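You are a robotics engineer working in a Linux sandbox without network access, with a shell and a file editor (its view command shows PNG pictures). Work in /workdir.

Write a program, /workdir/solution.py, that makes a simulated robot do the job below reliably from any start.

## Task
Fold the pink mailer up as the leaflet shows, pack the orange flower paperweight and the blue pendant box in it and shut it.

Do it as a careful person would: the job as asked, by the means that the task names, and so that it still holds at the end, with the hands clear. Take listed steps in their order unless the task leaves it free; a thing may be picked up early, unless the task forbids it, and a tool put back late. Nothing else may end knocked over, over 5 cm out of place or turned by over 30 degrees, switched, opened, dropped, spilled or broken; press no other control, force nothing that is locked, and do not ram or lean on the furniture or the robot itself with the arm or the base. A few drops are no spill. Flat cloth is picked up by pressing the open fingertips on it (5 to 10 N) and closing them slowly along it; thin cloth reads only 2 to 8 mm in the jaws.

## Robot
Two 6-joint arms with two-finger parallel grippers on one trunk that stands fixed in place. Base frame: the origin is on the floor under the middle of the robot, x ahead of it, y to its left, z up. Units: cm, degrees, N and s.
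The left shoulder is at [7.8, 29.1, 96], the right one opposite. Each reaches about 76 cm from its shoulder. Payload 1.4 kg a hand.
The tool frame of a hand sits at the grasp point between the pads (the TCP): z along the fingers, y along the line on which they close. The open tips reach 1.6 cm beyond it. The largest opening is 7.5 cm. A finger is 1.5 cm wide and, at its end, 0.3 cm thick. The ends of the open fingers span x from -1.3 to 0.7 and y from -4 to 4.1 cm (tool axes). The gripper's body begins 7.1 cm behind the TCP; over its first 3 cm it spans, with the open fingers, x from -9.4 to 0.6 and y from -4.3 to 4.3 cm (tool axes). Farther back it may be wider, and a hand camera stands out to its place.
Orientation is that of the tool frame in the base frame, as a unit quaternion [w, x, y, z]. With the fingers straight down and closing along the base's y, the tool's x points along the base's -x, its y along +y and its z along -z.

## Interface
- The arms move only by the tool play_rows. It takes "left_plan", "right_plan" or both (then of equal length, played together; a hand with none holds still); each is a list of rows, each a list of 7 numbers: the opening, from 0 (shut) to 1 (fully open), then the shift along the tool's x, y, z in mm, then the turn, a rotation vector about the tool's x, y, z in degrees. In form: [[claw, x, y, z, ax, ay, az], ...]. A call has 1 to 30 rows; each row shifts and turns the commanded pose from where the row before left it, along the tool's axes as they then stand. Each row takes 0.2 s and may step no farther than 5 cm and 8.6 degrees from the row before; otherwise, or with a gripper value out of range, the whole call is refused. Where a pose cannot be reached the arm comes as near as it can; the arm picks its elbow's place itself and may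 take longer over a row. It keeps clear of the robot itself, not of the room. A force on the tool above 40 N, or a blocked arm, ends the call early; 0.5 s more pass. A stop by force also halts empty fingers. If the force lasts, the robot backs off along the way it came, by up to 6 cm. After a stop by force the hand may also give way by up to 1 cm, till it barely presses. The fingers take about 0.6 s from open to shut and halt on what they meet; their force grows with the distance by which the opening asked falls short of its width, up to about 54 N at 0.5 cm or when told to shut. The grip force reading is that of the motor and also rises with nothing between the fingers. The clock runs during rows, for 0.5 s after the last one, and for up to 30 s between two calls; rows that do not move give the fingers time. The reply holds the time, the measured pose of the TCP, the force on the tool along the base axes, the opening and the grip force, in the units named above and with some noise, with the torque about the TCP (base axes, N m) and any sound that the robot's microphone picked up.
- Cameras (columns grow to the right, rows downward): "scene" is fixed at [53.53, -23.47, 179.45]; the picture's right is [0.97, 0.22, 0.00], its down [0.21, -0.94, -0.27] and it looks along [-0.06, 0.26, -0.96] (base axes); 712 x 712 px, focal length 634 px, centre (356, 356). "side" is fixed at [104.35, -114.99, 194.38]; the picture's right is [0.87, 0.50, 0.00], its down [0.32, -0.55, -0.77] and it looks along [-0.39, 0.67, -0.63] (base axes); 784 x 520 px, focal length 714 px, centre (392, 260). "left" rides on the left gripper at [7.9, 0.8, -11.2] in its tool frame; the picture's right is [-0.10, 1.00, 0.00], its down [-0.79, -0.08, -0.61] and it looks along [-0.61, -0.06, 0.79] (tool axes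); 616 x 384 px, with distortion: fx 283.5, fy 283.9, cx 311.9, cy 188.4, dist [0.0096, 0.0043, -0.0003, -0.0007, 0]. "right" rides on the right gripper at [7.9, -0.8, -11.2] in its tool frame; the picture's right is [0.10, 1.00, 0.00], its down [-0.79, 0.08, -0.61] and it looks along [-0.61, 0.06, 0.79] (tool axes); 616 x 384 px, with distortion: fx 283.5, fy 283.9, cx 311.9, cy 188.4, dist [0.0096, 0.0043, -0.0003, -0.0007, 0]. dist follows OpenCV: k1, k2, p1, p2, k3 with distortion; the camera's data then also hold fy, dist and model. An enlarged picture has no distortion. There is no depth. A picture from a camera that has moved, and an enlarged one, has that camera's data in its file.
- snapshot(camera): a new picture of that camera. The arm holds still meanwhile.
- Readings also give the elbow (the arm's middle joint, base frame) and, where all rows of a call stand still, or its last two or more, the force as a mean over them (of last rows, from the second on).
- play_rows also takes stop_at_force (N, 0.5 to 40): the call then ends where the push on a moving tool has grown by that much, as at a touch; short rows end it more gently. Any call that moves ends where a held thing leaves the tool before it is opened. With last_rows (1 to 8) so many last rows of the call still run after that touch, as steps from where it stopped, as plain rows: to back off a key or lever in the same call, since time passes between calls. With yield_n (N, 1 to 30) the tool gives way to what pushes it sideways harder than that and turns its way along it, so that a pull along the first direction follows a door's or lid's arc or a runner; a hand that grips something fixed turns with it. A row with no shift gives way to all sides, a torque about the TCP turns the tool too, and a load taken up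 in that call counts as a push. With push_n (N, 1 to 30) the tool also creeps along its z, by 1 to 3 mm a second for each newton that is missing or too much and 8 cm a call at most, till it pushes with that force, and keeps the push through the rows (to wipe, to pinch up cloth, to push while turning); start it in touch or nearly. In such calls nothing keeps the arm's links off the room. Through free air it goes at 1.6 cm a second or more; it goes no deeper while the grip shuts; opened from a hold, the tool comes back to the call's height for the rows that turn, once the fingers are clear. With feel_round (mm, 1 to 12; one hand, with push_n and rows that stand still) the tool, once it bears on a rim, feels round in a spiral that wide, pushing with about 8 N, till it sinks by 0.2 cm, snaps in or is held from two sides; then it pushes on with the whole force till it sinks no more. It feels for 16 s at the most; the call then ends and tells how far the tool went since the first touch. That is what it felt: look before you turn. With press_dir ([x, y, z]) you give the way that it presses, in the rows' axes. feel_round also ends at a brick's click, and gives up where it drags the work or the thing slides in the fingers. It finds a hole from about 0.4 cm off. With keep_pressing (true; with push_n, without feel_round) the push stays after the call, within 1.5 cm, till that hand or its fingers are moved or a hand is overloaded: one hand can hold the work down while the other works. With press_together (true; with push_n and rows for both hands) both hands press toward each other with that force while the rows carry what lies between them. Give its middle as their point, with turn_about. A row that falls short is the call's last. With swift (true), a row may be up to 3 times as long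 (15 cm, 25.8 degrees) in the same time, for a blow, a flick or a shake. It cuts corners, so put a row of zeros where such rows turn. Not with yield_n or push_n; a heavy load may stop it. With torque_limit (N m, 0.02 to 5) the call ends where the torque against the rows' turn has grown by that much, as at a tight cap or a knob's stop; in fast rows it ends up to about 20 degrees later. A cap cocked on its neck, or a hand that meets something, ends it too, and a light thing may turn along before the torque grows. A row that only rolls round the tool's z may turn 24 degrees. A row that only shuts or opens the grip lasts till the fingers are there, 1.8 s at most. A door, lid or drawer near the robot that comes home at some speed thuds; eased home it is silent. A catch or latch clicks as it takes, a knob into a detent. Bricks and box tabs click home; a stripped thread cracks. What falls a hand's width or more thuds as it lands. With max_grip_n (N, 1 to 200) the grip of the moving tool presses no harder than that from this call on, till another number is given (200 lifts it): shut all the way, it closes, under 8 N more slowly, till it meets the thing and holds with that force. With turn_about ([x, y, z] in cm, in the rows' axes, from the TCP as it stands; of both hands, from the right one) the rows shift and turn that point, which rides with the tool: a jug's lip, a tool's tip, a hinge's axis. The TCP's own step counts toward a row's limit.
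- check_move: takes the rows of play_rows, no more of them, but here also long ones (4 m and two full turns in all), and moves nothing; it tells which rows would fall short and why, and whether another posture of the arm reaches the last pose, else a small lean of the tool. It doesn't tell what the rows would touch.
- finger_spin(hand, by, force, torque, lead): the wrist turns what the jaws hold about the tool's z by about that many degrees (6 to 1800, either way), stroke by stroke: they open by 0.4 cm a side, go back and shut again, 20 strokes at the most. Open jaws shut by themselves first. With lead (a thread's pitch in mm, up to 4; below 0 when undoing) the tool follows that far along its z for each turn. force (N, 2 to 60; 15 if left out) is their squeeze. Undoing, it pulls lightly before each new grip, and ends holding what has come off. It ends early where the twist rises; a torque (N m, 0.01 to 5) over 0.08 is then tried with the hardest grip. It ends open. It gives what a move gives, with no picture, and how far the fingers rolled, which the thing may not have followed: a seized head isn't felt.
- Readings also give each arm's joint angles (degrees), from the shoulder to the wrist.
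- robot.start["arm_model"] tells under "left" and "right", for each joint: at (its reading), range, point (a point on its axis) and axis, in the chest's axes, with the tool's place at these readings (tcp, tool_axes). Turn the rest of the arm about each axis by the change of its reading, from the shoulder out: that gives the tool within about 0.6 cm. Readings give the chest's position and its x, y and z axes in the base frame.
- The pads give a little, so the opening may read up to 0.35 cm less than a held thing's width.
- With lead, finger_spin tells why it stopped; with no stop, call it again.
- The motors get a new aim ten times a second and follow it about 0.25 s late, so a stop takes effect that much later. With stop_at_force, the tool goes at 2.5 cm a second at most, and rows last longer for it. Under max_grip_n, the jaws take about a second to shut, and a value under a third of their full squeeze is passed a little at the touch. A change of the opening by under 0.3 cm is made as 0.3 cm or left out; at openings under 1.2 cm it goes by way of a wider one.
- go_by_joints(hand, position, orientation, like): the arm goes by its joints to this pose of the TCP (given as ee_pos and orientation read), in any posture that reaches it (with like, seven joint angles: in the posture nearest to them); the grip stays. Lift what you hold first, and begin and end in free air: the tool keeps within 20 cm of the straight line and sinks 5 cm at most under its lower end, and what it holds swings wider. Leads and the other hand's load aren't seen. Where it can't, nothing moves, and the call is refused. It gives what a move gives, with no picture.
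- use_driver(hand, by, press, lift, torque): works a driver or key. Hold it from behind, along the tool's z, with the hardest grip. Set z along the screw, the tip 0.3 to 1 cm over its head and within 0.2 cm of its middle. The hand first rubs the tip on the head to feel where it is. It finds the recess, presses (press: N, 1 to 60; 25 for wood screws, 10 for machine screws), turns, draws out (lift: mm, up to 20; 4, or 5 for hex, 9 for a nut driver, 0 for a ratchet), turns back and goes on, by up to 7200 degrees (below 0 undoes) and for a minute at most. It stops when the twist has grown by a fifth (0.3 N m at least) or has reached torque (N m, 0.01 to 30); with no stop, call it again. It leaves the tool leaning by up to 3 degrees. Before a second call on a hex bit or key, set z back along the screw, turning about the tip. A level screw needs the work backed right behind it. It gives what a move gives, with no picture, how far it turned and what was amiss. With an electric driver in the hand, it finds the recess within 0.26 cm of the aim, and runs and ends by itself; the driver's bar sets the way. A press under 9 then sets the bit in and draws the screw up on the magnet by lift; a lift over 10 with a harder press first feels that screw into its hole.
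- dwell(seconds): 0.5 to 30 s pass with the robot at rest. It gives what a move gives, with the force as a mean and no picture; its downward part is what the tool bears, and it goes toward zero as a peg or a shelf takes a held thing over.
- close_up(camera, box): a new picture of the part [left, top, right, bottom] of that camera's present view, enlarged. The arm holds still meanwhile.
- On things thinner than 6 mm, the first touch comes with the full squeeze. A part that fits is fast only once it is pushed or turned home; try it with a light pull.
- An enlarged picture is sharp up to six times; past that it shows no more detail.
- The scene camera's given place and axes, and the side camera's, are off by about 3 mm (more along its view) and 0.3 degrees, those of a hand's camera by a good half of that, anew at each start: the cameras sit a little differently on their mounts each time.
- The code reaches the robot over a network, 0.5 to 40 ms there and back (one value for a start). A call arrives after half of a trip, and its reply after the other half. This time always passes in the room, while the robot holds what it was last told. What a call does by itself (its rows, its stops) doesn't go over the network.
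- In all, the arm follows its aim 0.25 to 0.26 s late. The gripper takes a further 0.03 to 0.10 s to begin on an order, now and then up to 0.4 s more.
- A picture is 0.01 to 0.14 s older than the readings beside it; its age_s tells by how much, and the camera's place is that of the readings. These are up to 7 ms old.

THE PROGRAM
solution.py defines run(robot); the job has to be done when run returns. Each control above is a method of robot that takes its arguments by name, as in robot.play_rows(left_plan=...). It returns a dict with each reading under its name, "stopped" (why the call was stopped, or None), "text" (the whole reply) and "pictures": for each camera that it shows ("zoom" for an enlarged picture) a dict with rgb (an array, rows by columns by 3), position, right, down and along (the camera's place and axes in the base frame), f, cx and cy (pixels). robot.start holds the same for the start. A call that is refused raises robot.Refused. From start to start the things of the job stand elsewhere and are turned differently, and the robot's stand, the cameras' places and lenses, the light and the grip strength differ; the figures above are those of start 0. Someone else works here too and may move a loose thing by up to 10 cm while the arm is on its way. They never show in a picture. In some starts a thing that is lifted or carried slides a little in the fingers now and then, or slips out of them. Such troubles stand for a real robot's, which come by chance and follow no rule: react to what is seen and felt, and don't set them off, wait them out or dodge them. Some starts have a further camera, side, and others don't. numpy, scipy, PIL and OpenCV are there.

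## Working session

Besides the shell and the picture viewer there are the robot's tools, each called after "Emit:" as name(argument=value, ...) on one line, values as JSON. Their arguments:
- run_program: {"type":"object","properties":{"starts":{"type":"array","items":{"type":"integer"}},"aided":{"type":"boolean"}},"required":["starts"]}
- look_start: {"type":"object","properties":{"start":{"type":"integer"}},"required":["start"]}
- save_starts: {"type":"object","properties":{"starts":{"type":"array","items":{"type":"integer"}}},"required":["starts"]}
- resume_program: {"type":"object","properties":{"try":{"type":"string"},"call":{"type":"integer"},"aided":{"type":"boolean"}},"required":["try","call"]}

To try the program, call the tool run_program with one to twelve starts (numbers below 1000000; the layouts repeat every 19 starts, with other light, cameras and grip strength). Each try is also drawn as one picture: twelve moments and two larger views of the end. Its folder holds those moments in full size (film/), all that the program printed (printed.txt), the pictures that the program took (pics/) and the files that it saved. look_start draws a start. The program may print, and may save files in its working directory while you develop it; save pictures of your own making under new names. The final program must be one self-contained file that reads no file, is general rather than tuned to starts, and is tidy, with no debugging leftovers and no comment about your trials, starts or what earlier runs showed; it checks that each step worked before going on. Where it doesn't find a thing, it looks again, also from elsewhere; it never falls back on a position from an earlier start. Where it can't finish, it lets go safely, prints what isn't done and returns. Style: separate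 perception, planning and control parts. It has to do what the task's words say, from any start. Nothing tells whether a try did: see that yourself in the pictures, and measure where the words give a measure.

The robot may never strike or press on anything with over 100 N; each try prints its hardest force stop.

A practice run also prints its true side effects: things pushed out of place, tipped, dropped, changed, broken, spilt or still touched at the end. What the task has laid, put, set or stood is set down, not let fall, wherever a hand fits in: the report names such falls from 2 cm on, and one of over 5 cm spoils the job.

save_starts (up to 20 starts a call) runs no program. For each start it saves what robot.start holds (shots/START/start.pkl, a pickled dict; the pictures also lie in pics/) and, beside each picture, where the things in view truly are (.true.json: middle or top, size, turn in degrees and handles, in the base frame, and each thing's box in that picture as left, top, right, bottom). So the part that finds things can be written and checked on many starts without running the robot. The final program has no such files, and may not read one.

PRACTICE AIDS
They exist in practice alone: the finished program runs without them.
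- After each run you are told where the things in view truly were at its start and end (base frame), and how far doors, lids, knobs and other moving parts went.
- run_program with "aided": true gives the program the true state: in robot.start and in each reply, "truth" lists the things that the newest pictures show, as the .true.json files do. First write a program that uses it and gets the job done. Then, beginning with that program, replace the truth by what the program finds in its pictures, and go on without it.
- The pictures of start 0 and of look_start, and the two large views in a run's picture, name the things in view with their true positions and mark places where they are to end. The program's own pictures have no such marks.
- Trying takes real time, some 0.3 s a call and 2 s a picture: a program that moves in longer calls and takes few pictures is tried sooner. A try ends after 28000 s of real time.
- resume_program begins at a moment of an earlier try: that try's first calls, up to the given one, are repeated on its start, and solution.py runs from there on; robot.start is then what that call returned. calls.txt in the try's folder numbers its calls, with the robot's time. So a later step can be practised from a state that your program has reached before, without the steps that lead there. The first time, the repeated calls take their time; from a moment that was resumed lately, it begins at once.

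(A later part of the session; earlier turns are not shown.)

```bash
cd /workdir && cat src/b_sight.py src/b_things.py src/b_eyes.py
```

```text
# ============================================================================ perception: pictures


class View:
    """A picture without distortion or colour cast, and the camera that took it."""

    def __init__(self, picture):
        self.eye = np.array(picture["position"], float)
        self.axes = np.array([picture["right"], picture["down"], picture["along"]], float).T
        self.f, self.centre, rgb = picture["f"], np.array([picture["cx"], picture["cy"]], float), picture["rgb"]
        if "dist" in picture:
            matrix = lambda fy: np.array([[self.f, 0, picture["cx"]], [0, fy, picture["cy"]], [0, 0, 1]])
            rgb = cv2.undistort(rgb, matrix(picture["fy"]), np.array(picture["dist"]), None, matrix(self.f))
        rgb = cv2.GaussianBlur(rgb.astype(np.float32), (0, 0), 0.7) + 1
        some = rgb[::4, ::4].reshape(-1, 3)
        greys = some[(some.min(1) > 0.8 * some.max(1)) & (some.max(1) > 0.6 * np.percentile(some.max(1), 90))]
        rgb /= np.median(greys, 0) if len(greys) > 100 else np.percentile(some, 90)
        self.red, self.green, self.blue = np.moveaxis(rgb, -1, 0)
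        self.bright, self.size = rgb.max(-1), np.array(rgb.shape[1::-1])
        self.vivid = 1 - rgb.min(-1) / self.bright
        warm, cool = 1 - self.green / self.red, (self.blue - self.green) / self.red
        self.pink = np.clip((warm + 1.2 * np.minimum(cool, 0) - 3 * np.maximum(cool - 0.17, 0) - 0.04) / 0.16, 0, 1)
        dark = opened((self.bright < 0.42) & (self.pink < 0.5) & (self.vivid < 0.25) | (self.bright < 0.12), 7)
        self.hidden = cv2.dilate(dark.astype(np.uint8), np.ones((5, 5))).astype(np.float32)

    def moved(self, pivot, shift, twist):
        """The same picture, with the camera turned about a point and shifted."""
        view = copy.copy(self)
        view.eye, view.axes = pivot + shift + twist @ (self.eye - pivot), twist @ self.axes
        return view

    def depth(self, points):
        return (points - self.eye) @ self.axes[:, 2]

    def project(self, points):
        local = (points - self.eye) @ self.axes
        return self.centre + self.f * local[..., :2] / np.maximum(local[..., 2:], 0.1)

    def on_level(self, pixels, height):
        """The points at a height that are seen at these pixels."""
        flat = (np.asarray(pixels, float) - self.centre) / self.f
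        rays = np.concatenate([flat, np.ones_like(flat[..., :1])], -1) @ self.axes.T
        return self.eye + rays * (height - self.eye[2]) / np.minimum(rays[..., 2:], -0.05)

    def read(self, layer, pixels, outside=0.0):
        """A layer's values at a table of pixels."""
        return cv2.remap(np.float32(layer), np.float32(pixels), None, cv2.INTER_LINEAR, borderValue=outside)


def opened(mask, width):
    disc = cv2.getStructuringElement(cv2.MORPH_ELLIPSE, (width, width))
    return cv2.morphologyEx(mask.astype(np.uint8), cv2.MORPH_OPEN, disc) > 0


def patches(mask, least=30):
    """The pixels of each connected patch of a mask, the largest first."""
    _, labels, stats, _ = cv2.connectedComponentsWithStats(mask.astype(np.uint8))
    return [np.argwhere(labels == k)[:, ::-1] for k in 1 + np.argsort(-stats[1:, 4])[:20] if stats[k, 4] >= least]


# ============================================================================ perception: the mailer


def rim_samples():
    """Points along the rims of both faces of all panels: their panels, places on the blank, and directions."""
    samples = []
    for k, (_, _, _, outline) in enumerate(PANELS.values()):
        for a, b in zip(outline, np.roll(outline, -1, 0)):
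            count = max(1, round(np.linalg.norm(b - a) / 0.6))
            samples += [(k, a + (n + 0.5) / count * (b - a) + face * CARD / 2 * Z, unit(b - a)) for n in range(count) for face in (1, -1)]
    return [np.array(column) for column in zip(*samples)]


def slab(name):
    """The planes that bound a panel, and which of them look pink: the faces and creases do, the cut edges don't."""
    hull = ConvexHull(PANELS[name][3][:, :2])
    outside = hull.points[hull.simplices].mean(1) + 0.1 * hull.equations[:, :2]
    creases = np.any([(outside @ sides[:, :2].T + sides[:, 2]).max(1) < 0 for sides in PANEL_SIDES.values()], 0)
    return np.r_[np.insert(hull.equations, 2, 0, 1), [[0, 0, 1, -CARD / 2], [0, 0, -1, -CARD / 2]]], np.r_[creases, True, True]


RIM_PANELS, RIM_POINTS, RIM_WAYS = rim_samples()
SLABS = {name: slab(name) for name in PANELS}


def rim_points(mailer, which):
    origins, axes = (np.array(part)[RIM_PANELS[which]] for part in zip(*mailer.frames().values()))
    return origins + apply(axes, RIM_POINTS[which]), apply(axes, RIM_WAYS[which])


def cast_rays(mailer, eye, targets):
    """How far each ray from an eye through a target gets, and whether it ends on pink."""
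    rays = unit(targets - eye)
    reach, pink = np.full(len(rays), np.inf), np.zeros(len(rays), bool)
    for name, (origin, axes) in mailer.frames().items():
        planes, coloured = SLABS[name]
        rate = rays @ axes @ planes[:, :3].T + 1e-12
        crossing = -((eye - origin) @ axes @ planes[:, :3].T + planes[:, 3]) / rate
        entries = np.where(rate < 0, crossing, 0)
        entry = entries.max(1)
        hit = (entry < np.where(rate > 0, crossing, np.inf).min(1)) & (entry < reach)
        reach[hit], pink[hit] = entry[hit], coloured[entries[hit].argmax(1)]
    return reach, pink


class Edges:
    """The borders of pink that a view should show of the mailer, each matched with one within reach in the picture."""

    def __init__(self, mailer, view, reach, panels=PANELS):
        which = np.flatnonzero(np.isin(RIM_PANELS, [list(PANELS).index(name) for name in panels]))
        points, ways = rim_points(mailer, which)
        across, margin = unit(np.cross(ways, points - view.eye)), max(reach / 3, 0.07)
        (near, pink), (far, other) = (cast_rays(mailer, view.eye, points + s * margin * across) for s in (1, -1))
        shown = (pink != other) & (np.minimum(near, far) > np.linalg.norm(points - view.eye, axis=1) - 0.5 - 3 * margin)
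        steps = np.linspace(-1, 1, 25) * (reach + 2 * margin)
        lines = view.project(points[:, None] + steps[:, None] * (np.where(pink, -1, 1)[:, None] * across)[:, None])
        shown &= (view.depth(points) > 4) & (view.read(view.hidden, lines, 1).max(1) < 0.5)
        profile, span = view.read(view.pink, lines)[shown], max(1, round(12 * margin / (reach + 2 * margin)))
        fall = profile[:, :-2 * span] - profile[:, 2 * span:]
        middles = steps[span:-span]
        peak = (fall - 0.2 * (middles / reach) ** 2).argmax(1)
        self.strength = fall[np.arange(len(fall)), peak]
        weights = np.maximum(fall - 0.4 * self.strength[:, None], 1e-6) * (np.abs(middles - middles[peak, None]) < 1.5 * margin)
        self.offsets = weights @ middles / weights.sum(1)
        pixels_per_cm = (lines[shown, 13] - lines[shown, 11]) / (steps[13] - steps[11])
        self.found = lines[shown, 12] + self.offsets[:, None] * pixels_per_cm
        normals = unit(view.project(points + 0.05 * ways) - view.project(points))[shown, ::-1] * [1, -1]
        self.gauge = normals * view.depth(points[shown])[:, None] / view.f
        self.which, self.reach = which[shown], reach

    def misses(self, mailer, view):
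        """How far the matched borders lie from those of a mailer, in cm."""
        return ((view.project(rim_points(mailer, self.which)[0]) - self.found) * self.gauge).sum(1)

    @property
    def matches(self):
        return np.clip(self.strength / 0.5, 0, 1) * np.exp(-((self.offsets / self.reach) ** 2))


def adjust(model, spreads, reaches, start=None):
    """The values for which a model, which gives pairs of mailer and view, fits the pictures; spreads say how far from zero they are likely."""
    x, spreads = np.zeros(len(spreads)) if start is None else start.copy(), np.array(spreads, float)
    for reach in reaches:
        edges = [Edges(mailer, view, reach) for mailer, view in model(x)]
        misses = lambda x: np.concatenate([e.misses(*pair) for e, pair in zip(edges, model(x))])
        miss, trust = misses(x), np.concatenate([np.clip(e.strength / 0.4 - 0.5, 0, 1) for e in edges])
        slopes = np.array([(misses(x + 0.01 * step) - miss) / 0.01 for step in np.diag(spreads)]).T
        scale, change = max(reach / 4, 0.06), np.zeros(len(x))
        for wide in (3, 2, 1, 1, 1):
            weights = trust / ((wide * scale) ** 2 + (miss + slopes @ change) ** 2) / 4
            change = -np.linalg.solve(slopes.T * weights @ slopes + np.eye(len(x)), slopes.T * weights @ miss + x / spreads)
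        x += change * spreads
    return x


def search_mailer(view, mailer, turns):
    """The place, anywhere in a view, at which the mailer's shape covers the pink best."""
    cell, count = 0.4, 170
    pink = view.pink - 0.4 * (1 - view.pink) * (1 - view.hidden)
    reach = np.linspace(-1, 1, 2 * count + 1) * count * cell
    seen = view.read(pink, view.project(mailer.origin + reach[:, None, None] * Y + reach[:, None] * X))
    options = []
    for angle in turns:
        turned, shape = Mailer(mailer.origin, mailer.yaw + angle, mailer.folds), np.zeros((count + 1, count + 1), np.float32)
        for name, (origin, axes) in turned.frames().items():
            shadow = view.on_level(view.project(origin + PANELS[name][3] @ axes.T), TABLE) - mailer.origin
            cv2.fillPoly(shape, [np.int32(8 * (shadow[:, :2] / cell + count / 2))], 1, shift=3)
        shape -= 0.5 * (cv2.dilate(shape, np.ones((5, 5))) - shape)
        _, score, _, corner = cv2.minMaxLoc(cv2.matchTemplate(seen, shape, cv2.TM_CCORR))
        options.append((score, angle, corner))
    _, angle, corner = max(options)
    return Mailer(mailer.origin[:2] + (np.array(corner) - count / 2) * cell, mailer.yaw + angle, mailer.folds)


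def carried_by(panel):
    """A panel and all that hang on it."""
    return [panel] + [name for child, (parent, *_) in PANELS.items() if parent == panel for name in carried_by(child)]


def nudged(mailer, x):
    """A mailer with its place, its turn and, as far as they are given, its folds changed."""
    changes = np.r_[0, x[3:], np.zeros(len(PANELS))]
    return Mailer(mailer.origin[:2] + x[:2], mailer.yaw + x[2], {name: fold + change for (name, fold), change in zip(mailer.folds.items(), changes)})


def panned(view, twist):
    return view.moved(view.eye, 0, rot_exp(twist))


def fit_place(view, mailer):
    return nudged(mailer, adjust(lambda x: [(nudged(mailer, x), view)], [1, 1, 3], (1.2, 0.7, 0.45, 0.3)))


def fit_mailer(above, others, mailer, doubtful=()):
    """The mailer as views show it, from a guess that may be far out at the folds of the doubtful panels."""
    mailer = fit_place(above, mailer)
    others = [panned(view, adjust(lambda x: [(mailer, panned(view, x))], [0.5] * 3, (0.8, 0.5, 0.3))) for view in others]
    for panel in doubtful:
        def likeness(angle):
            matches = np.concatenate([Edges(mailer.folded({panel: angle}), view, 0.25, carried_by(panel)).matches for view in (above, *others)])
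            return (matches - 0.35).sum() - abs(angle - mailer.folds[panel]) / 20
        step = 2 if panel in ("back wall", "lid") else 4
        mailer = mailer.folded({panel: max(np.arange(0, 121, step), key=likeness)})
    spreads = [0.5, 0.5, 2] + [6 if name in doubtful else 2.5 for name in PANELS][1:]

    def model(x):
        state, twists = nudged(mailer, x[:len(spreads)]), x[len(spreads):].reshape(-1, 3)
        return [(state, above)] + [(state, panned(view, twist)) for view, twist in zip(others, twists)]

    return model(adjust(model, spreads + [0.3] * 3 * len(others), (0.6, 0.45, 0.3, 0.2, 0.2)))[0][0]


def agreement(view, mailer, reach=0.3):
    """The share of the mailer's borders that a view shows in their places, and their number."""
    matches = Edges(mailer, view, reach).matches
    return matches.sum() / (len(matches) + 5), len(matches)


# ============================================================================ perception: the other things

WEIGHT, BOX = "orange flower paperweight", "blue pendant box"
BOARD_HALF, BOARD_HEIGHT = (11, 6.5), 1.1
SHAPES = {  # outline and height
    "board": (np.array([(1, 1), (-1, 1), (-1, -1), (1, -1)]) * BOARD_HALF, BOARD_HEIGHT),
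    BOX: (np.array([(1, 1), (-1, 1), (-1, -1), (1, -1)]) * [2.5, 3.5], 2.0),
    WEIGHT: (2.2 * np.array([(cos(a), sin(a)) for a in range(0, 360, 15)]), 2.2),
}
LEAFLET_SLANT, TABLE_WIDTH = 30, 111
DRAWINGS = np.array([(10.1, 5.5), (-10.3, 5.3)] + [(x, 14.3) for x in (-15.3, -5.2, 4.9)] + [(x, 21.9) for x in (-15.3, -5.2, 4.9, 15)])


class Thing:
    """An upright prism, and the middle of its foot."""

    def __init__(self, name, foot, yaw):
        self.name, self.foot, self.yaw, self.axes = name, np.array(foot, float), yaw, turn(Z, yaw)
        self.outline, self.height = SHAPES[name]

    def corners(self):
        return self.foot + np.array([(x, y, z) for x, y in self.outline for z in (0, self.height)]) @ self.axes.T

    def block(self):
        return Block([*self.outline.min(0), 0], [*self.outline.max(0), self.height], self.foot, self.axes)


def fit_thing(view, name, pixels, level):
    """The thing on a level whose outline fits a patch best, and by how many cm it misses."""
    ways = np.array([(cos(a), sin(a)) for a in range(0, 360, 10)]).T
    middle = view.on_level((pixels.min(0) + pixels.max(0)) / 2, level + SHAPES[name][1] / 2)
    extent, scale = (pixels @ ways).max(0), view.depth(middle) / view.f
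    thing = lambda x: Thing(name, (x[0], x[1], level), x[2])
    misses = lambda x: ((view.project(thing(x).corners()) @ ways).max(0) - extent) * scale
    best = min((least_squares(misses, [*middle[:2], yaw], loss="soft_l1", f_scale=0.15) for yaw in (0, 45, 90, 135)), key=lambda fit: fit.cost)
    return thing(best.x), np.abs(best.fun).mean()


def purple(view):
    return (view.blue > 1.2 * view.green) & (view.red > 0.97 * view.green) & (view.blue > 1.08 * view.red)


def find_board(view, known=None):
    """The board that the items are offered on; the known one if what shows of it still fits that."""
    for pixels in patches(opened(purple(view), 3))[:1]:
        felt = view.on_level(pixels, TABLE + BOARD_HEIGHT)
        middle, (length, width), yaw = cv2.minAreaRect(np.float32(felt[:, :2]))
        if min(length, width) > 9 and not (known and known.block().distance(felt).max() < 0.6):
            return Thing("board", (*middle, TABLE), yaw + 90 * (width > length))
    return known


def find_item(view, name, level):
    """The paperweight or the box, or None; level gives the height of what carries a thing at a place."""
    red, green, blue = view.red, view.green, view.blue
    if name == WEIGHT:
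        colour = (red > 1.28 * green) & (green > 1.15 * blue) & (red > 0.45)
    else:
        colour = (blue > 1.25 * red) & (green > 1.1 * red) & (blue > 0.25)
    felt = np.zeros(colour.shape, np.uint8)
    for pixels in patches(opened(purple(view), 3))[:1]:
        cv2.fillConvexPoly(felt, cv2.convexHull(pixels), 1)
    pale = (cv2.erode(felt, np.ones((5, 5))) > 0) & (green > 0.88 * blue) & (green > 0.9)  # print or glare, where it shows against the board
    fits = []
    for pixels in patches(cv2.morphologyEx(np.uint8(opened(colour | pale, 3)), cv2.MORPH_CLOSE, np.ones((5, 5))))[:8]:
        if colour[pixels[:, 1], pixels[:, 0]].mean() > 0.04:
            fits.append(fit_thing(view, name, cv2.convexHull(pixels)[:, 0], level(view.on_level(pixels.mean(0), TABLE + 2))))
    thing, miss = min(fits, key=lambda fit: fit[1], default=(None, 9))
    return thing if miss < 0.3 else None


def find_leaflet(view, mailer):
    """The leaflet's stand as an obstacle, or None; it is known by the places of its drawings."""
    drawings = [pixels.mean(0) for pixels in patches(opened(view.pink > 0.25, 5), 60)]
    drawings = np.array([spot for spot in drawings if min(mailer.distances(view.on_level(spot, TABLE)).values()) > 1])
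    slant, options = turn(X, -LEAFLET_SLANT), [(3.0, None, None)]
    for spot in drawings[:4]:
        for yaw in range(-170, -9):
            axes = turn(Z, yaw) @ slant
            layout = np.insert(DRAWINGS, 1, 0, 1) @ axes.T
            foot = view.on_level(spot, TABLE + layout[0, 2]) - layout[0]
            misses = np.linalg.norm(view.project(foot + layout)[:, None] - drawings, axis=-1).min(1) * view.depth(foot) / view.f
            options.append((np.minimum(misses[1:], 4).mean(), foot, axes))
    _, foot, axes = min(options, key=lambda option: option[0])
    return None if foot is None else Block((-21, 0, 0), (21, 25, 31), foot, axes)


def find_table(view, leaflet, middle):
    """The table's near right corner and its axes: along the front edge to the right, to the back, and up.

    Where the right edge is out of view, it is reckoned from a place that is about midway along the table.
    """
    facing = round(np.degrees(np.arctan2(leaflet.axes[1, 0], leaflet.axes[0, 0])))
    board = cv2.dilate(np.uint8(opened(purple(view), 5)), np.ones((31, 31))) > 0
    wood = opened((view.vivid > 0.2) & (view.green > 1.1 * view.blue), 7) & ~board
    top = cv2.blur(np.float32((view.bright > 0.6) & (view.vivid < 0.15)), (3, 3))
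    beyond_it = np.maximum(wood, 0.35 * opened(view.bright < 0.4, 7))
    along, back, options = np.arange(80, -40.0, -1), np.arange(-40, 60.0), []
    for yaw in range(facing - 25, facing + 26):
        axes = turn(Z, yaw)
        places = middle + along[:, None, None] * axes[:, 0] + back[:, None] * axes[:, 1]
        on, off = (view.read(layer, view.project(places)) for layer in (top, beyond_it))
        right, front = (on[2:] * off[:-2]).sum(1)[:40], (on[:, 2:] * off[:, :-2]).sum(0)[:40]
        right = np.maximum(right, 8 * (along[1:41] == TABLE_WIDTH // 2))
        options.append((right.max() + front.max(), places[right.argmax() + 1, front.argmax() + 1], axes))
    return max(options, key=lambda option: option[0])[1:]


# ============================================================================ perception: the cameras


FINGER_ENDS = np.array([(0.6, 3.82, 0.05), (0.6, -3.82, 0.05)])  # of open fingers, as the hand's camera sees them


def find_finger_end(view, near):
    """The pixel at which a dark finger ends against something light; not a number where there is no such end."""
    u, v = np.int32(near)
    window = view.bright[v - 16:v + 30, u - 20:u + 21]
    dark, light = np.percentile(window[-5:], 15), np.median(window[:4])
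    cover = np.clip((0.75 * light + 0.25 * dark - window) / max(0.5 * (light - dark), 0.01), 0, 1)
    widths, rows = cover.sum(1), np.arange(len(cover))
    if light < 2.2 * dark or widths[:3].max() > 1:
        return np.full(2, np.nan)
    end = np.interp(2.5, np.maximum.accumulate(widths), rows)
    middles = cover @ np.arange(41) / np.maximum(widths, 0.1)
    return np.array([u - 20 + np.interp(end + np.arange(2, 7), rows, middles).mean(), v - 16 + end])


class Eyes:
    """Takes pictures, and knows by how much the cameras' given places are off."""

    def __init__(self, robot, arms):
        self.robot, self.arms = robot, arms
        self.lenses = {camera: View(robot.start["pictures"][camera]) for camera in ("scene", *SIDE)}
        self.errors = {camera: np.zeros(6) for camera in self.lenses}
        self.mounts = {}
        for hand, arm in arms.items():
            view, (tip, R) = self.lenses[hand], arm.read_pose
            self.mounts[hand] = (view.eye - tip) @ R, R.T @ view.axes

    def corrected(self, camera, view, error, misreading=None):
        """A view from where its camera truly is."""
        view = copy.copy(view)
        if camera in SIDE:
            (tip, R), (place, axes) = (misreading or self.arms[camera].misreading).true_pose(view.joints), self.mounts[camera]
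            view.eye, view.axes = tip + R @ place, R @ axes
        view.eye, view.axes = view.eye + view.axes @ error[:3], view.axes @ rot_exp(error[3:])
        return view

    def window(self, camera, around, half):
        """The part of a camera's picture that reaches so far round a point."""
        lens = copy.copy(self.lenses[camera])
        if camera in SIDE:
            (tip, R), (place, axes) = self.arms[camera].pose, self.mounts[camera]
            lens.eye, lens.axes = tip + R @ place, R @ axes
        middle, reach = lens.project(around), half * lens.f / lens.depth(around)
        box = np.clip([middle - reach, middle + reach], 0, lens.size)
        return [int(edge) for edge in box.ravel()] if (box[1] - box[0]).min() > 40 else None

    def as_given(self, camera, around=None, half=0.0):
        """A camera's whole view, or an enlarged part of it."""
        box = half and self.window(camera, around, half)
        view = View(self.robot.close_up(camera=camera, box=box)["pictures"]["zoom"] if box else self.robot.snapshot(camera=camera)["pictures"][camera])
        if camera in SIDE:
            place, axes = self.mounts[camera]
            R = view.axes @ axes.T
            view.joints = inverse(camera, view.eye - R @ place, R)[0] - JOINT_PLAY * self.arms[camera].rub
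        return view

    def view(self, camera, around=None, half=0.0):
        return self.corrected(camera, self.as_given(camera, around, half), self.errors[camera])

    def view_of(self, mailer, camera="scene"):
        points = rim_points(mailer, slice(None))[0]
        middle = (points.min(0) + points.max(0)) / 2
        return self.view(camera, middle, np.linalg.norm(points - middle, axis=1).max() + 2)

    def in_place(self, mailer):
        """Whether the mailer still lies where it is taken to be."""
        view = self.view_of(mailer)
        seen = fit_place(view, mailer)
        share, count = agreement(view, seen)
        return count < 40 or share > 0.4 and np.linalg.norm(seen.origin - mailer.origin) < 0.45 and abs(seen.yaw - mailer.yaw) < 2

    def mounting_error(self, hand, views):
        """How far a hand's camera sits from its given place, by where it sees the open fingers, and how unsure that is."""
        (place, axes), lens = self.mounts[hand], self.lenses[hand]
        ends = (FINGER_ENDS - place) @ axes
        pixels = lambda shift: lens.centre + lens.f * (ends - shift)[:, :2] / (ends - shift)[:, 2:]
        seen = np.array([[find_finger_end(view, near) for near in pixels(0)] for view in views]).reshape(-1, 2, 2)
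        if np.isfinite(seen).sum(0).min() < 2:
            return np.zeros(3), 0.2
        return least_squares(lambda shift: (pixels(shift) - np.nanmedian(seen, 0)).ravel(), np.zeros(3)).x, 0.04

    def calibrate(self, mailer, shots):
        """Finds the cameras' errors and the arms' misreadings for which pictures, as given, all show the same mailer."""
        mounts = {hand: self.mounting_error(hand, [view for camera, view in shots if camera == hand]) for hand in SIDE}

        def parts(x):
            errors, misreadings = {"scene": x[3:9]}, {"scene": None}
            for hand, values in zip(SIDE, x[9:].reshape(2, 15)):
                errors[hand], misreadings[hand] = values[:6] + np.r_[mounts[hand][0], 0, 0, 0], Misreading(hand, values[6:12], values[12:])
            return errors, misreadings

        def model(x):
            state, (errors, misreadings) = nudged(mailer, x[:3]), parts(x)
            return [(state, self.corrected(camera, view, errors[camera], misreadings[camera])) for camera, view in shots]

        spreads = [1, 1, 1, 0.3, 0.3, 0.5, 0.3, 0.3, 0.3]
        for hand in SIDE:
            spreads += [mounts[hand][1]] * 3 + [0.17] * 3 + [0.4] * 3 + [2.5] * 3 + [0.4, 0.3, 0.2]
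        x = adjust(model, spreads, (4, 4, 3, 2, 1.4, 1, 0.7, 0.5, 0.4, 0.3, 0.3))
        self.errors, misreadings = parts(x)
        for hand, arm in self.arms.items():
            arm.learn(misreadings[hand])
        return [agreement(view, state, 0.5)[0] for state, view in model(x)]
```

```bash
cd /workdir && cat src/c_plan.py src/d_ctrl.py
```

```text
# ============================================================================ planning

REST = np.array([-9, -12, 102, 78, 72, -66.0])  # an arm that is out of the way, with its camera on the work
NO_LOAD = np.zeros(6)
EASY, FAIR, RISKY = 45, 70, 130  # costs of plans


class Stuck(Exception):
    """A step can't be planned or didn't work."""


class Moved(Stuck):
    """A thing isn't where it was seen."""


def hand_attitudes():
    leans = [np.eye(3)]
    for tilt in range(8, 73, 8):
        count = 4 * max(2, round(tilt / 8 + 0.6))
        leans += [turn(np.array([cos(a), sin(a), 0]), tilt) for a in np.arange(count) * 360 / count]
    return np.array([lean @ turn(Z, roll) @ FINGERS_DOWN for lean in leans for roll in range(0, 360, 30)])


ATTITUDES = hand_attitudes()


def tip_reach(R, way, gap=0.0):
    """How far the fingertips' ends stand out from their middle along a way."""
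    along = np.abs(way @ R)
    return 0.55 * along[..., 0] + (0.22 + gap / 2) * along[..., 1]


class Scene:
    """What the arms have to keep clear of."""

    def __init__(self, mailer, things, table=None):
        self.mailer, self.things, self.table = mailer, things, table

    def having(self, mailer):
        return Scene(mailer, self.things, self.table)

    def distance(self, points):
        """How far points are from the table, the mailer and the things."""
        things = [block.distance(points) for block in self.things.values()]
        return np.min([points[..., 2] - TABLE, *self.mailer.distances(points).values(), *things], 0)

    def room_for(self, places):
        """How far the mailer, at places (x, y, yaw), would be from the things, and its base from the table's edge."""
        mailer, places = self.mailer, np.asarray(places, float)
        origins, axes = np.insert(places[..., None, :2], 2, TABLE, -1), transpose(turn(Z, places[..., 2]))
        rim = origins + (rim_points(mailer, slice(None, None, 7))[0] - mailer.origin) @ mailer.axes @ axes
        base = origins + PANELS["base"][3] @ axes
        outside = [block for block in self.things.values() if np.linalg.norm(block.centre - mailer.origin) > WALL_U]
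        return np.min([-self.table.distance(base).max(-1)] + [block.distance(rim).min(-1) for block in (BEAM, *outside)], 0)

    def clearance(self, balls, mailer=None, touching=(), other=None):
        """Spare room of arm postures, in cm beyond what is needed."""
        room = np.minimum(BEAM.distance(balls), MAST.distance(balls)) - RADII - 2
        room[..., :2] = 9
        near_tip = np.minimum(0.12 * FROM_TIP, 1)
        for name, block in self.things.items():
            gaps = block.distance(balls) - RADII - near_tip
            room = np.minimum(room, np.where(FROM_TIP < 8, 9, gaps) if name in touching else gaps)
        gaps = balls[..., 2] - TABLE
        for name, distance in (mailer or self.mailer).distances(balls).items():
            gaps = np.minimum(gaps, np.where(FROM_TIP < 7, 9, distance) if name in touching else distance)
        gaps = (gaps - RADII) / np.maximum(near_tip, 0.3) - 0.6
        room = np.minimum(room, np.where(FROM_TIP < (2 if touching else 0), 9, gaps)).min(-1)
        return room if other is None else np.minimum(room, arm_clearance(balls, other))


def arm_clearance(balls, other):
    """Spare room between postures of one arm and one or more of the other."""
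    other = other.reshape(-1, 3)
    radii = np.resize(RADII, len(other))
    squares = (balls**2).sum(-1)[..., None] + (other**2).sum(-1) - 2 * balls @ other.T
    return ((np.sqrt(np.maximum(squares, 0)) - radii).min(-1) - RADII).min(-1) - 1.3


def tightness(room):
    return np.where(room < 0, 40 - 20 * room, 0) + 1.5 * np.maximum(2 - room, 0) ** 2


class Station:
    """A place that the fingertips have to pass, with what is asked of the hand there.

    place and liking are functions of the hand's attitudes; liking is a cost, about 1 for a fair one.
    """

    def __init__(self, place, liking, gap=0.0, mailer=None, touching=(), load=NO_LOAD, steady=1.0, turned=np.eye(3), attitudes=None):
        self.place = place if callable(place) else lambda R: np.broadcast_to(place, R.shape[:-1])
        self.liking, self.gap, self.mailer, self.touching, self.steady = liking, gap, mailer, touching, steady
        self.load, self.turned, self.attitudes = np.r_[load, 0, 0, 0][:6], turned, attitudes


class Course:
    """The attitudes in which one hand can pass a row of stations."""

    def __init__(self, scene, hand, stations, attitudes=None, keep=420):
        self.hand, self.stations, self.options = hand, stations, []
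        usual = scene.mailer.axes @ ATTITUDES if attitudes is None else attitudes
        for station in stations:
            attitudes = usual if station.attitudes is None else station.attitudes
            R = station.turned @ attitudes
            tips = station.place(R)
            q, spare = inverse(hand, tips, R)
            cost = station.liking(R) + tightness((spare - 7) / 5)
            best = np.argsort(cost)[:keep]
            best = best[cost[best] <= max(35, cost.min())]
            balls = arm_balls(hand, q[best], station.gap)
            cost = cost[best] + tightness(scene.clearance(balls, station.mailer, station.touching))
            self.options.append((cost, q[best], tips[best], attitudes[best], balls))

    def best(self, other=None, start=None):
        """(cost, poses, spheres) of the best way through, past the other arm's spheres."""
        total, trail, before = None, [], None
        for station, (cost, q, _, R, balls) in zip(self.stations, self.options):
            if other is not None:
                cost = cost + tightness(arm_clearance(balls, other))
            if total is None:
                total = cost if start is None else cost + np.abs(q - start).max(1) / 120
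            else:
                swing = np.degrees(np.arccos(np.clip((np.einsum("aij,bij->ab", R, before[1]) - 1) / 2, -1, 1)))
                jump = np.abs(q[:, None] - before[0]).max(-1)
                step = total + station.steady * (swing / 25 + (swing / 22) ** 2) + 50 * (jump > 70)
                trail.append(step.argmin(1))
                total = cost + step.min(1)
            before = q, R
        picks = [total.argmin()]
        for back in trail[::-1]:
            picks.insert(0, back[picks[0]])
        chosen = [[part[k] for part in option] for option, k in zip(self.options, picks)]
        poses = [Pose(c[2], s.turned @ c[3], s.gap, s.load) for c, s in zip(chosen, self.stations)]
        return total.min(), poses, np.array([c[4] for c in chosen])


class Pose:
    """An aim for one hand: fingertips, attitude, opening and the push (N, N cm) to exert."""

    def __init__(self, tip, R, gap, load=NO_LOAD):
        self.tip, self.R, self.gap, self.load = np.array(tip, float), R, gap, np.r_[load, 0, 0, 0][:6]

    def but(self, shift=0.0, gap=None, load=None):
        return Pose(self.tip + shift, self.R, self.gap if gap is None else gap, self.load if load is None else load)

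    def toward(self, other, share):
        R = self.R @ rot_exp(share * rot_log(self.R.T @ other.R))
        return Pose(self.tip + share * (other.tip - self.tip), R, other.gap, self.load + share * (other.load - self.load))


def finely(poses, step):
    path = poses[:1]
    for a, b in zip(poses, poses[1:]):
        count = int(max(np.linalg.norm(b.tip - a.tip), np.linalg.norm(rot_log(a.R.T @ b.R)) / 25) / step) + 1
        path += [a.toward(b, (k + 1) / count) for k in range(count)]
    return path


def plan_transit(scene, hand, start, goal, gap, other, cargo=None):
    """Joint angles that lead an arm, with any points that it carries, from one posture to another through free air."""

    def room(q):
        spare = scene.clearance(arm_balls(hand, q, gap), other=other)
        if cargo is None:
            return spare
        tips, R = forward(hand, q)
        return np.minimum(spare, scene.distance(tips[:, None] + cargo @ transpose(R)).min(-1) - 0.6)

    nodes = [start, goal, REST]
    for end in (start, goal):
        tip, R = forward(hand, end)
        home = unit((forward(hand, REST)[0] - tip) * [1, 1, 0])
        for shift in (4 * Z, 10 * Z, 18 * Z, -6 * R[:, 2], 6 * home + 3 * Z, 10 * home + 12 * Z, 5 * X + 6 * Z):
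            nodes.append(inverse(hand, tip + shift, R)[0])
    chance = np.random.default_rng(0)
    mix = chance.dirichlet([1, 1, 0.7], 90) @ np.array(nodes[:3])
    nodes = np.r_[nodes, mix + chance.normal(0, [12, 14, 14, 18, 18, 25], mix.shape)]
    spare = room(nodes)
    usable = (spare > 1) & (nodes > JOINT_RANGE[:, 0] + 6).all(1) & (nodes < JOINT_RANGE[:, 1] - 6).all(1) & (nodes[:, 2] > 30)
    usable[:2] = True
    nodes, spare = nodes[usable], spare[usable]
    length = (np.abs(nodes[:, None] - nodes) * [1.5, 1.5, 1.5, 1, 1, 0.8]).max(-1) + 8
    checked = set()
    for _ in range(250):
        route = shortest_route(length)
        if route is None:
            break
        for a, b in zip(route, route[1:]):
            if (a, b) not in checked:
                checked.add((a, b))
                share = np.linspace(0, 1, int(length[a, b] / 3) + 2)
                ramp = share * length[a, b] / 15
                need = np.minimum(np.minimum(spare[a] - 0.2 + ramp, spare[b] - 0.2 + ramp[::-1]), 1)
                if (room(nodes[a] + share[:, None] * (nodes[b] - nodes[a])) < need).any():
                    length[a, b] = length[b, a] = np.inf
                    break
        else:
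            return nodes[route[1:]]
    raise Stuck(f"no free way for the {hand} arm")


def shortest_route(length):
    """The shortest way from node 0 to node 1 of a graph, or None."""
    total, back = length[0].copy(), np.zeros(len(length), int)
    for _ in range(5):
        step = total[:, None] + length
        better = step.min(0) < total
        back, total = np.where(better, step.argmin(0), back), np.minimum(total, step.min(0))
    route = [1]
    while route[0]:
        route.insert(0, back[route[0]])
    return route if np.isfinite(total[1]) else None


# ============================================================================ control


class Arm:
    """Turns aims into rows, making up for the joints' offsets, friction and give."""

    def __init__(self, hand, reading):
        self.hand, self.misreading = hand, Misreading(hand)
        self.rub = np.zeros(6)  # where each joint is in its dead band, from -1 to 1
        self.read(reading)
        self.restart(self.gap)

    def read(self, reading):
        R = Rotation.from_quat(np.roll(reading[self.hand + "_orientation"], -1)).as_matrix()
        self.read_pose = reading[self.hand + "_ee_pos"] + R @ TIP, R
        self.read_joints = inverse(self.hand, *self.read_pose)[0]
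        self.gap = reading[self.hand + "_finger_gap"]
        self.grip = reading[self.hand + "_gripper_force"]
        self.force = np.array(reading[self.hand + "_ft_force"])

    def restart(self, gap):
        """The command has become the measured pose."""
        self.command = self.read_pose
        self.aim = Pose(*self.pose, gap)

    def learn(self, misreading):
        aim = self.misreading.reading(self.aim.tip, self.aim.R)
        self.misreading, self.aim = misreading, Pose(*misreading.true_pose(aim), self.aim.gap)

    @property
    def joints(self):
        return self.read_joints - JOINT_PLAY * self.rub

    @property
    def pose(self):
        return self.misreading.true_pose(self.joints)

    @property
    def tip(self):
        return self.pose[0]

    @property
    def aim_joints(self):
        return inverse(self.hand, self.aim.tip, self.aim.R)[0]

    def balls(self):
        return arm_balls(self.hand, self.aim_joints, self.aim.gap)

    def rows_to_joints(self, q, gap):
        tip, R = forward(self.hand, q)
        rows = []
        while True:
            now, axes = self.command
            shift = axes.T @ ((tip - R @ TIP) - (now - axes @ TIP))
            twist = rot_log(axes.T @ R)
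            share = 1 / max(np.linalg.norm(shift) / 4.95, np.linalg.norm(twist) / 8.5, 1)
            turned = axes @ rot_exp(twist * share)
            self.command = now - axes @ TIP + axes @ shift * share + turned @ TIP, turned
            rows.append([float(x) for x in (np.clip(gap / FULL_GAP, 0, 1), *shift * share * 10, *twist * share)])
            if share == 1:
                return rows

    def take_back(self, rows):
        """Rows that were made ready haven't been played."""
        tip, R = self.command
        centre = tip - R @ TIP
        for row in rows[::-1]:
            R = R @ rot_exp(row[4:]).T
            centre = centre - R @ row[1:4] / 10
        self.command, self.aim = (centre + R @ TIP, R), Pose(*self.pose, self.aim.gap)

    def deflection(self, pose):
        """The joints' readings at a pose, and by how much its load bends the joints."""
        q = self.misreading.reading(pose.tip, pose.R)
        return q, give(self.hand, q, pose.load)

    def compliance(self):
        """The fingertips' give, in cm for a newton."""
        J = np.degrees(jacobian(self.hand, self.aim_joints)[:3])
        return J @ (J / JOINT_STIFFNESS).T / 100

    def rows_to(self, pose):
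        (q, bend), (q_before, bend_before) = self.deflection(pose), self.deflection(self.aim)
        self.rub = np.clip(self.rub + (q - q_before + 0.3 * (bend - bend_before)) / 0.12, -1, 1)
        self.aim = pose
        return self.rows_to_joints(q + (JOINT_FRICTION + JOINT_PLAY) * self.rub + bend, pose.gap)

    def rows_along(self, poses, step=3.0, swing=6.0):
        rows = []
        for pose in poses:
            a = self.aim
            twist = rot_log(a.R.T @ pose.R)
            count = max(np.linalg.norm(pose.tip - a.tip) / step, np.linalg.norm(twist) / swing, np.linalg.norm((pose.load - a.load)[:3]) / 4, 1)
            for t in np.linspace(0, 1, int(np.ceil(count - 1e-6)) + 1)[1:]:
                rows += self.rows_to(a.toward(pose, t))
        return rows

    def rows_through(self, postures, gap):
        rows = []
        for q in postures:
            start = self.aim_joints
            tips, R = forward(self.hand, np.linspace(start, q, 9))
            travel = np.linalg.norm(np.diff(tips, axis=0), axis=1).max() / 4.2
            swing = np.linalg.norm(rot_log(transpose(R[:-1]) @ R[1:]), axis=1).max() / 7.6
            for between in np.linspace(start, q, int(8 * max(travel, swing)) + 2)[1:]:
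                rows += self.rows_to(Pose(*forward(self.hand, between), gap))
        return rows

    def rows_to_trim(self):
        """A nudge that takes each joint the last bit through its friction."""
        error = self.misreading.reading(self.aim.tip, self.aim.R) - self.joints
        command, way = inverse(self.hand, *self.command)[0], np.sign(error)
        held = np.maximum((command - self.read_joints) * way, 0.7 * JOINT_FRICTION)
        off = np.abs(error) > [0.08, 0.1, 0.1, 0.2, 0.2, 0.5]
        self.rub = np.where(off, way, self.rub)
        return self.rows_to_joints(np.where(off, self.read_joints + error + way * held, command), self.aim.gap)


class Body:
    """Both arms, and the calls that move them."""

    def __init__(self, robot):
        self.robot, self.heard = robot, ""
        self.arms = {hand: Arm(hand, robot.start) for hand in SIDE}

    def note(self, reading):
        self.heard += "".join(line for line in reading["text"].splitlines() if line.startswith("heard"))
        for arm in self.arms.values():
            if arm.hand + "_ee_pos" in reading:
                arm.read(reading)
        return reading

    def play(self, plans, **options):
        """Plays rows; tells whether they ran to their end."""
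        count = max(map(len, plans.values()))
        plans = {hand: rows + [[rows[-1][0], 0, 0, 0, 0, 0, 0]] * (count - len(rows)) for hand, rows in plans.items()}
        for first in range(0, count, 30):
            try:
                reply = self.note(self.robot.play_rows(**{hand + "_plan": rows[first:first + 30] for hand, rows in plans.items()}, **options))
            except self.robot.Refused as refusal:
                for hand, rows in plans.items():
                    self.arms[hand].take_back(rows[first:])
                raise Stuck(str(refusal))
            if reply["stopped"] or "out of reach" in reply["text"]:
                for hand in plans:
                    self.arms[hand].restart(self.arms[hand].aim.gap)
                return False
        return True

    def move(self, hand, poses, step=3.0, swing=6.0, **options):
        return self.play({hand: self.arms[hand].rows_along(poses, step, swing)}, **options)

    def trim(self, hand, tolerance=0.12, tries=2):
        arm = self.arms[hand]
        for _ in range(tries):
            if np.linalg.norm(arm.tip - arm.aim.tip) > tolerance:
                self.play({hand: arm.rows_to_trim()})

    def move_both(self, routes, step):
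        """Leads both hands through their poses, in step with each other."""
        plans = {hand: [] for hand in routes}
        for poses in zip(*routes.values()):
            legs = {hand: (self.arms[hand].aim, pose) for hand, pose in zip(routes, poses)}
            count = max(max(np.linalg.norm(b.tip - a.tip) / step, np.linalg.norm(rot_log(a.R.T @ b.R)) / 5, np.linalg.norm(b.load - a.load) / 3) for a, b in legs.values())
            for share in np.linspace(0, 1, int(count) + 2)[1:]:
                for hand, (a, b) in legs.items():
                    plans[hand] += self.arms[hand].rows_to(a.toward(b, share))
        return self.play(plans)

    def travel(self, scene, hand, pose, cargo=None):
        """Takes a hand through free air to a pose."""
        arm = self.arms[hand]
        goal = inverse(hand, pose.tip, pose.R)[0]
        gap = arm.gap if cargo is not None else max(pose.gap, min(arm.gap, 3))
        way = plan_transit(scene, hand, arm.aim_joints, goal, gap, self.arms[OTHER[hand]].balls(), cargo)
        if not self.play({hand: arm.rows_through(way, pose.gap)}):
            raise Stuck(f"the {hand} arm was stopped on its way")

    def wait(self, seconds):
        self.note(self.robot.dwell(seconds=seconds))
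```

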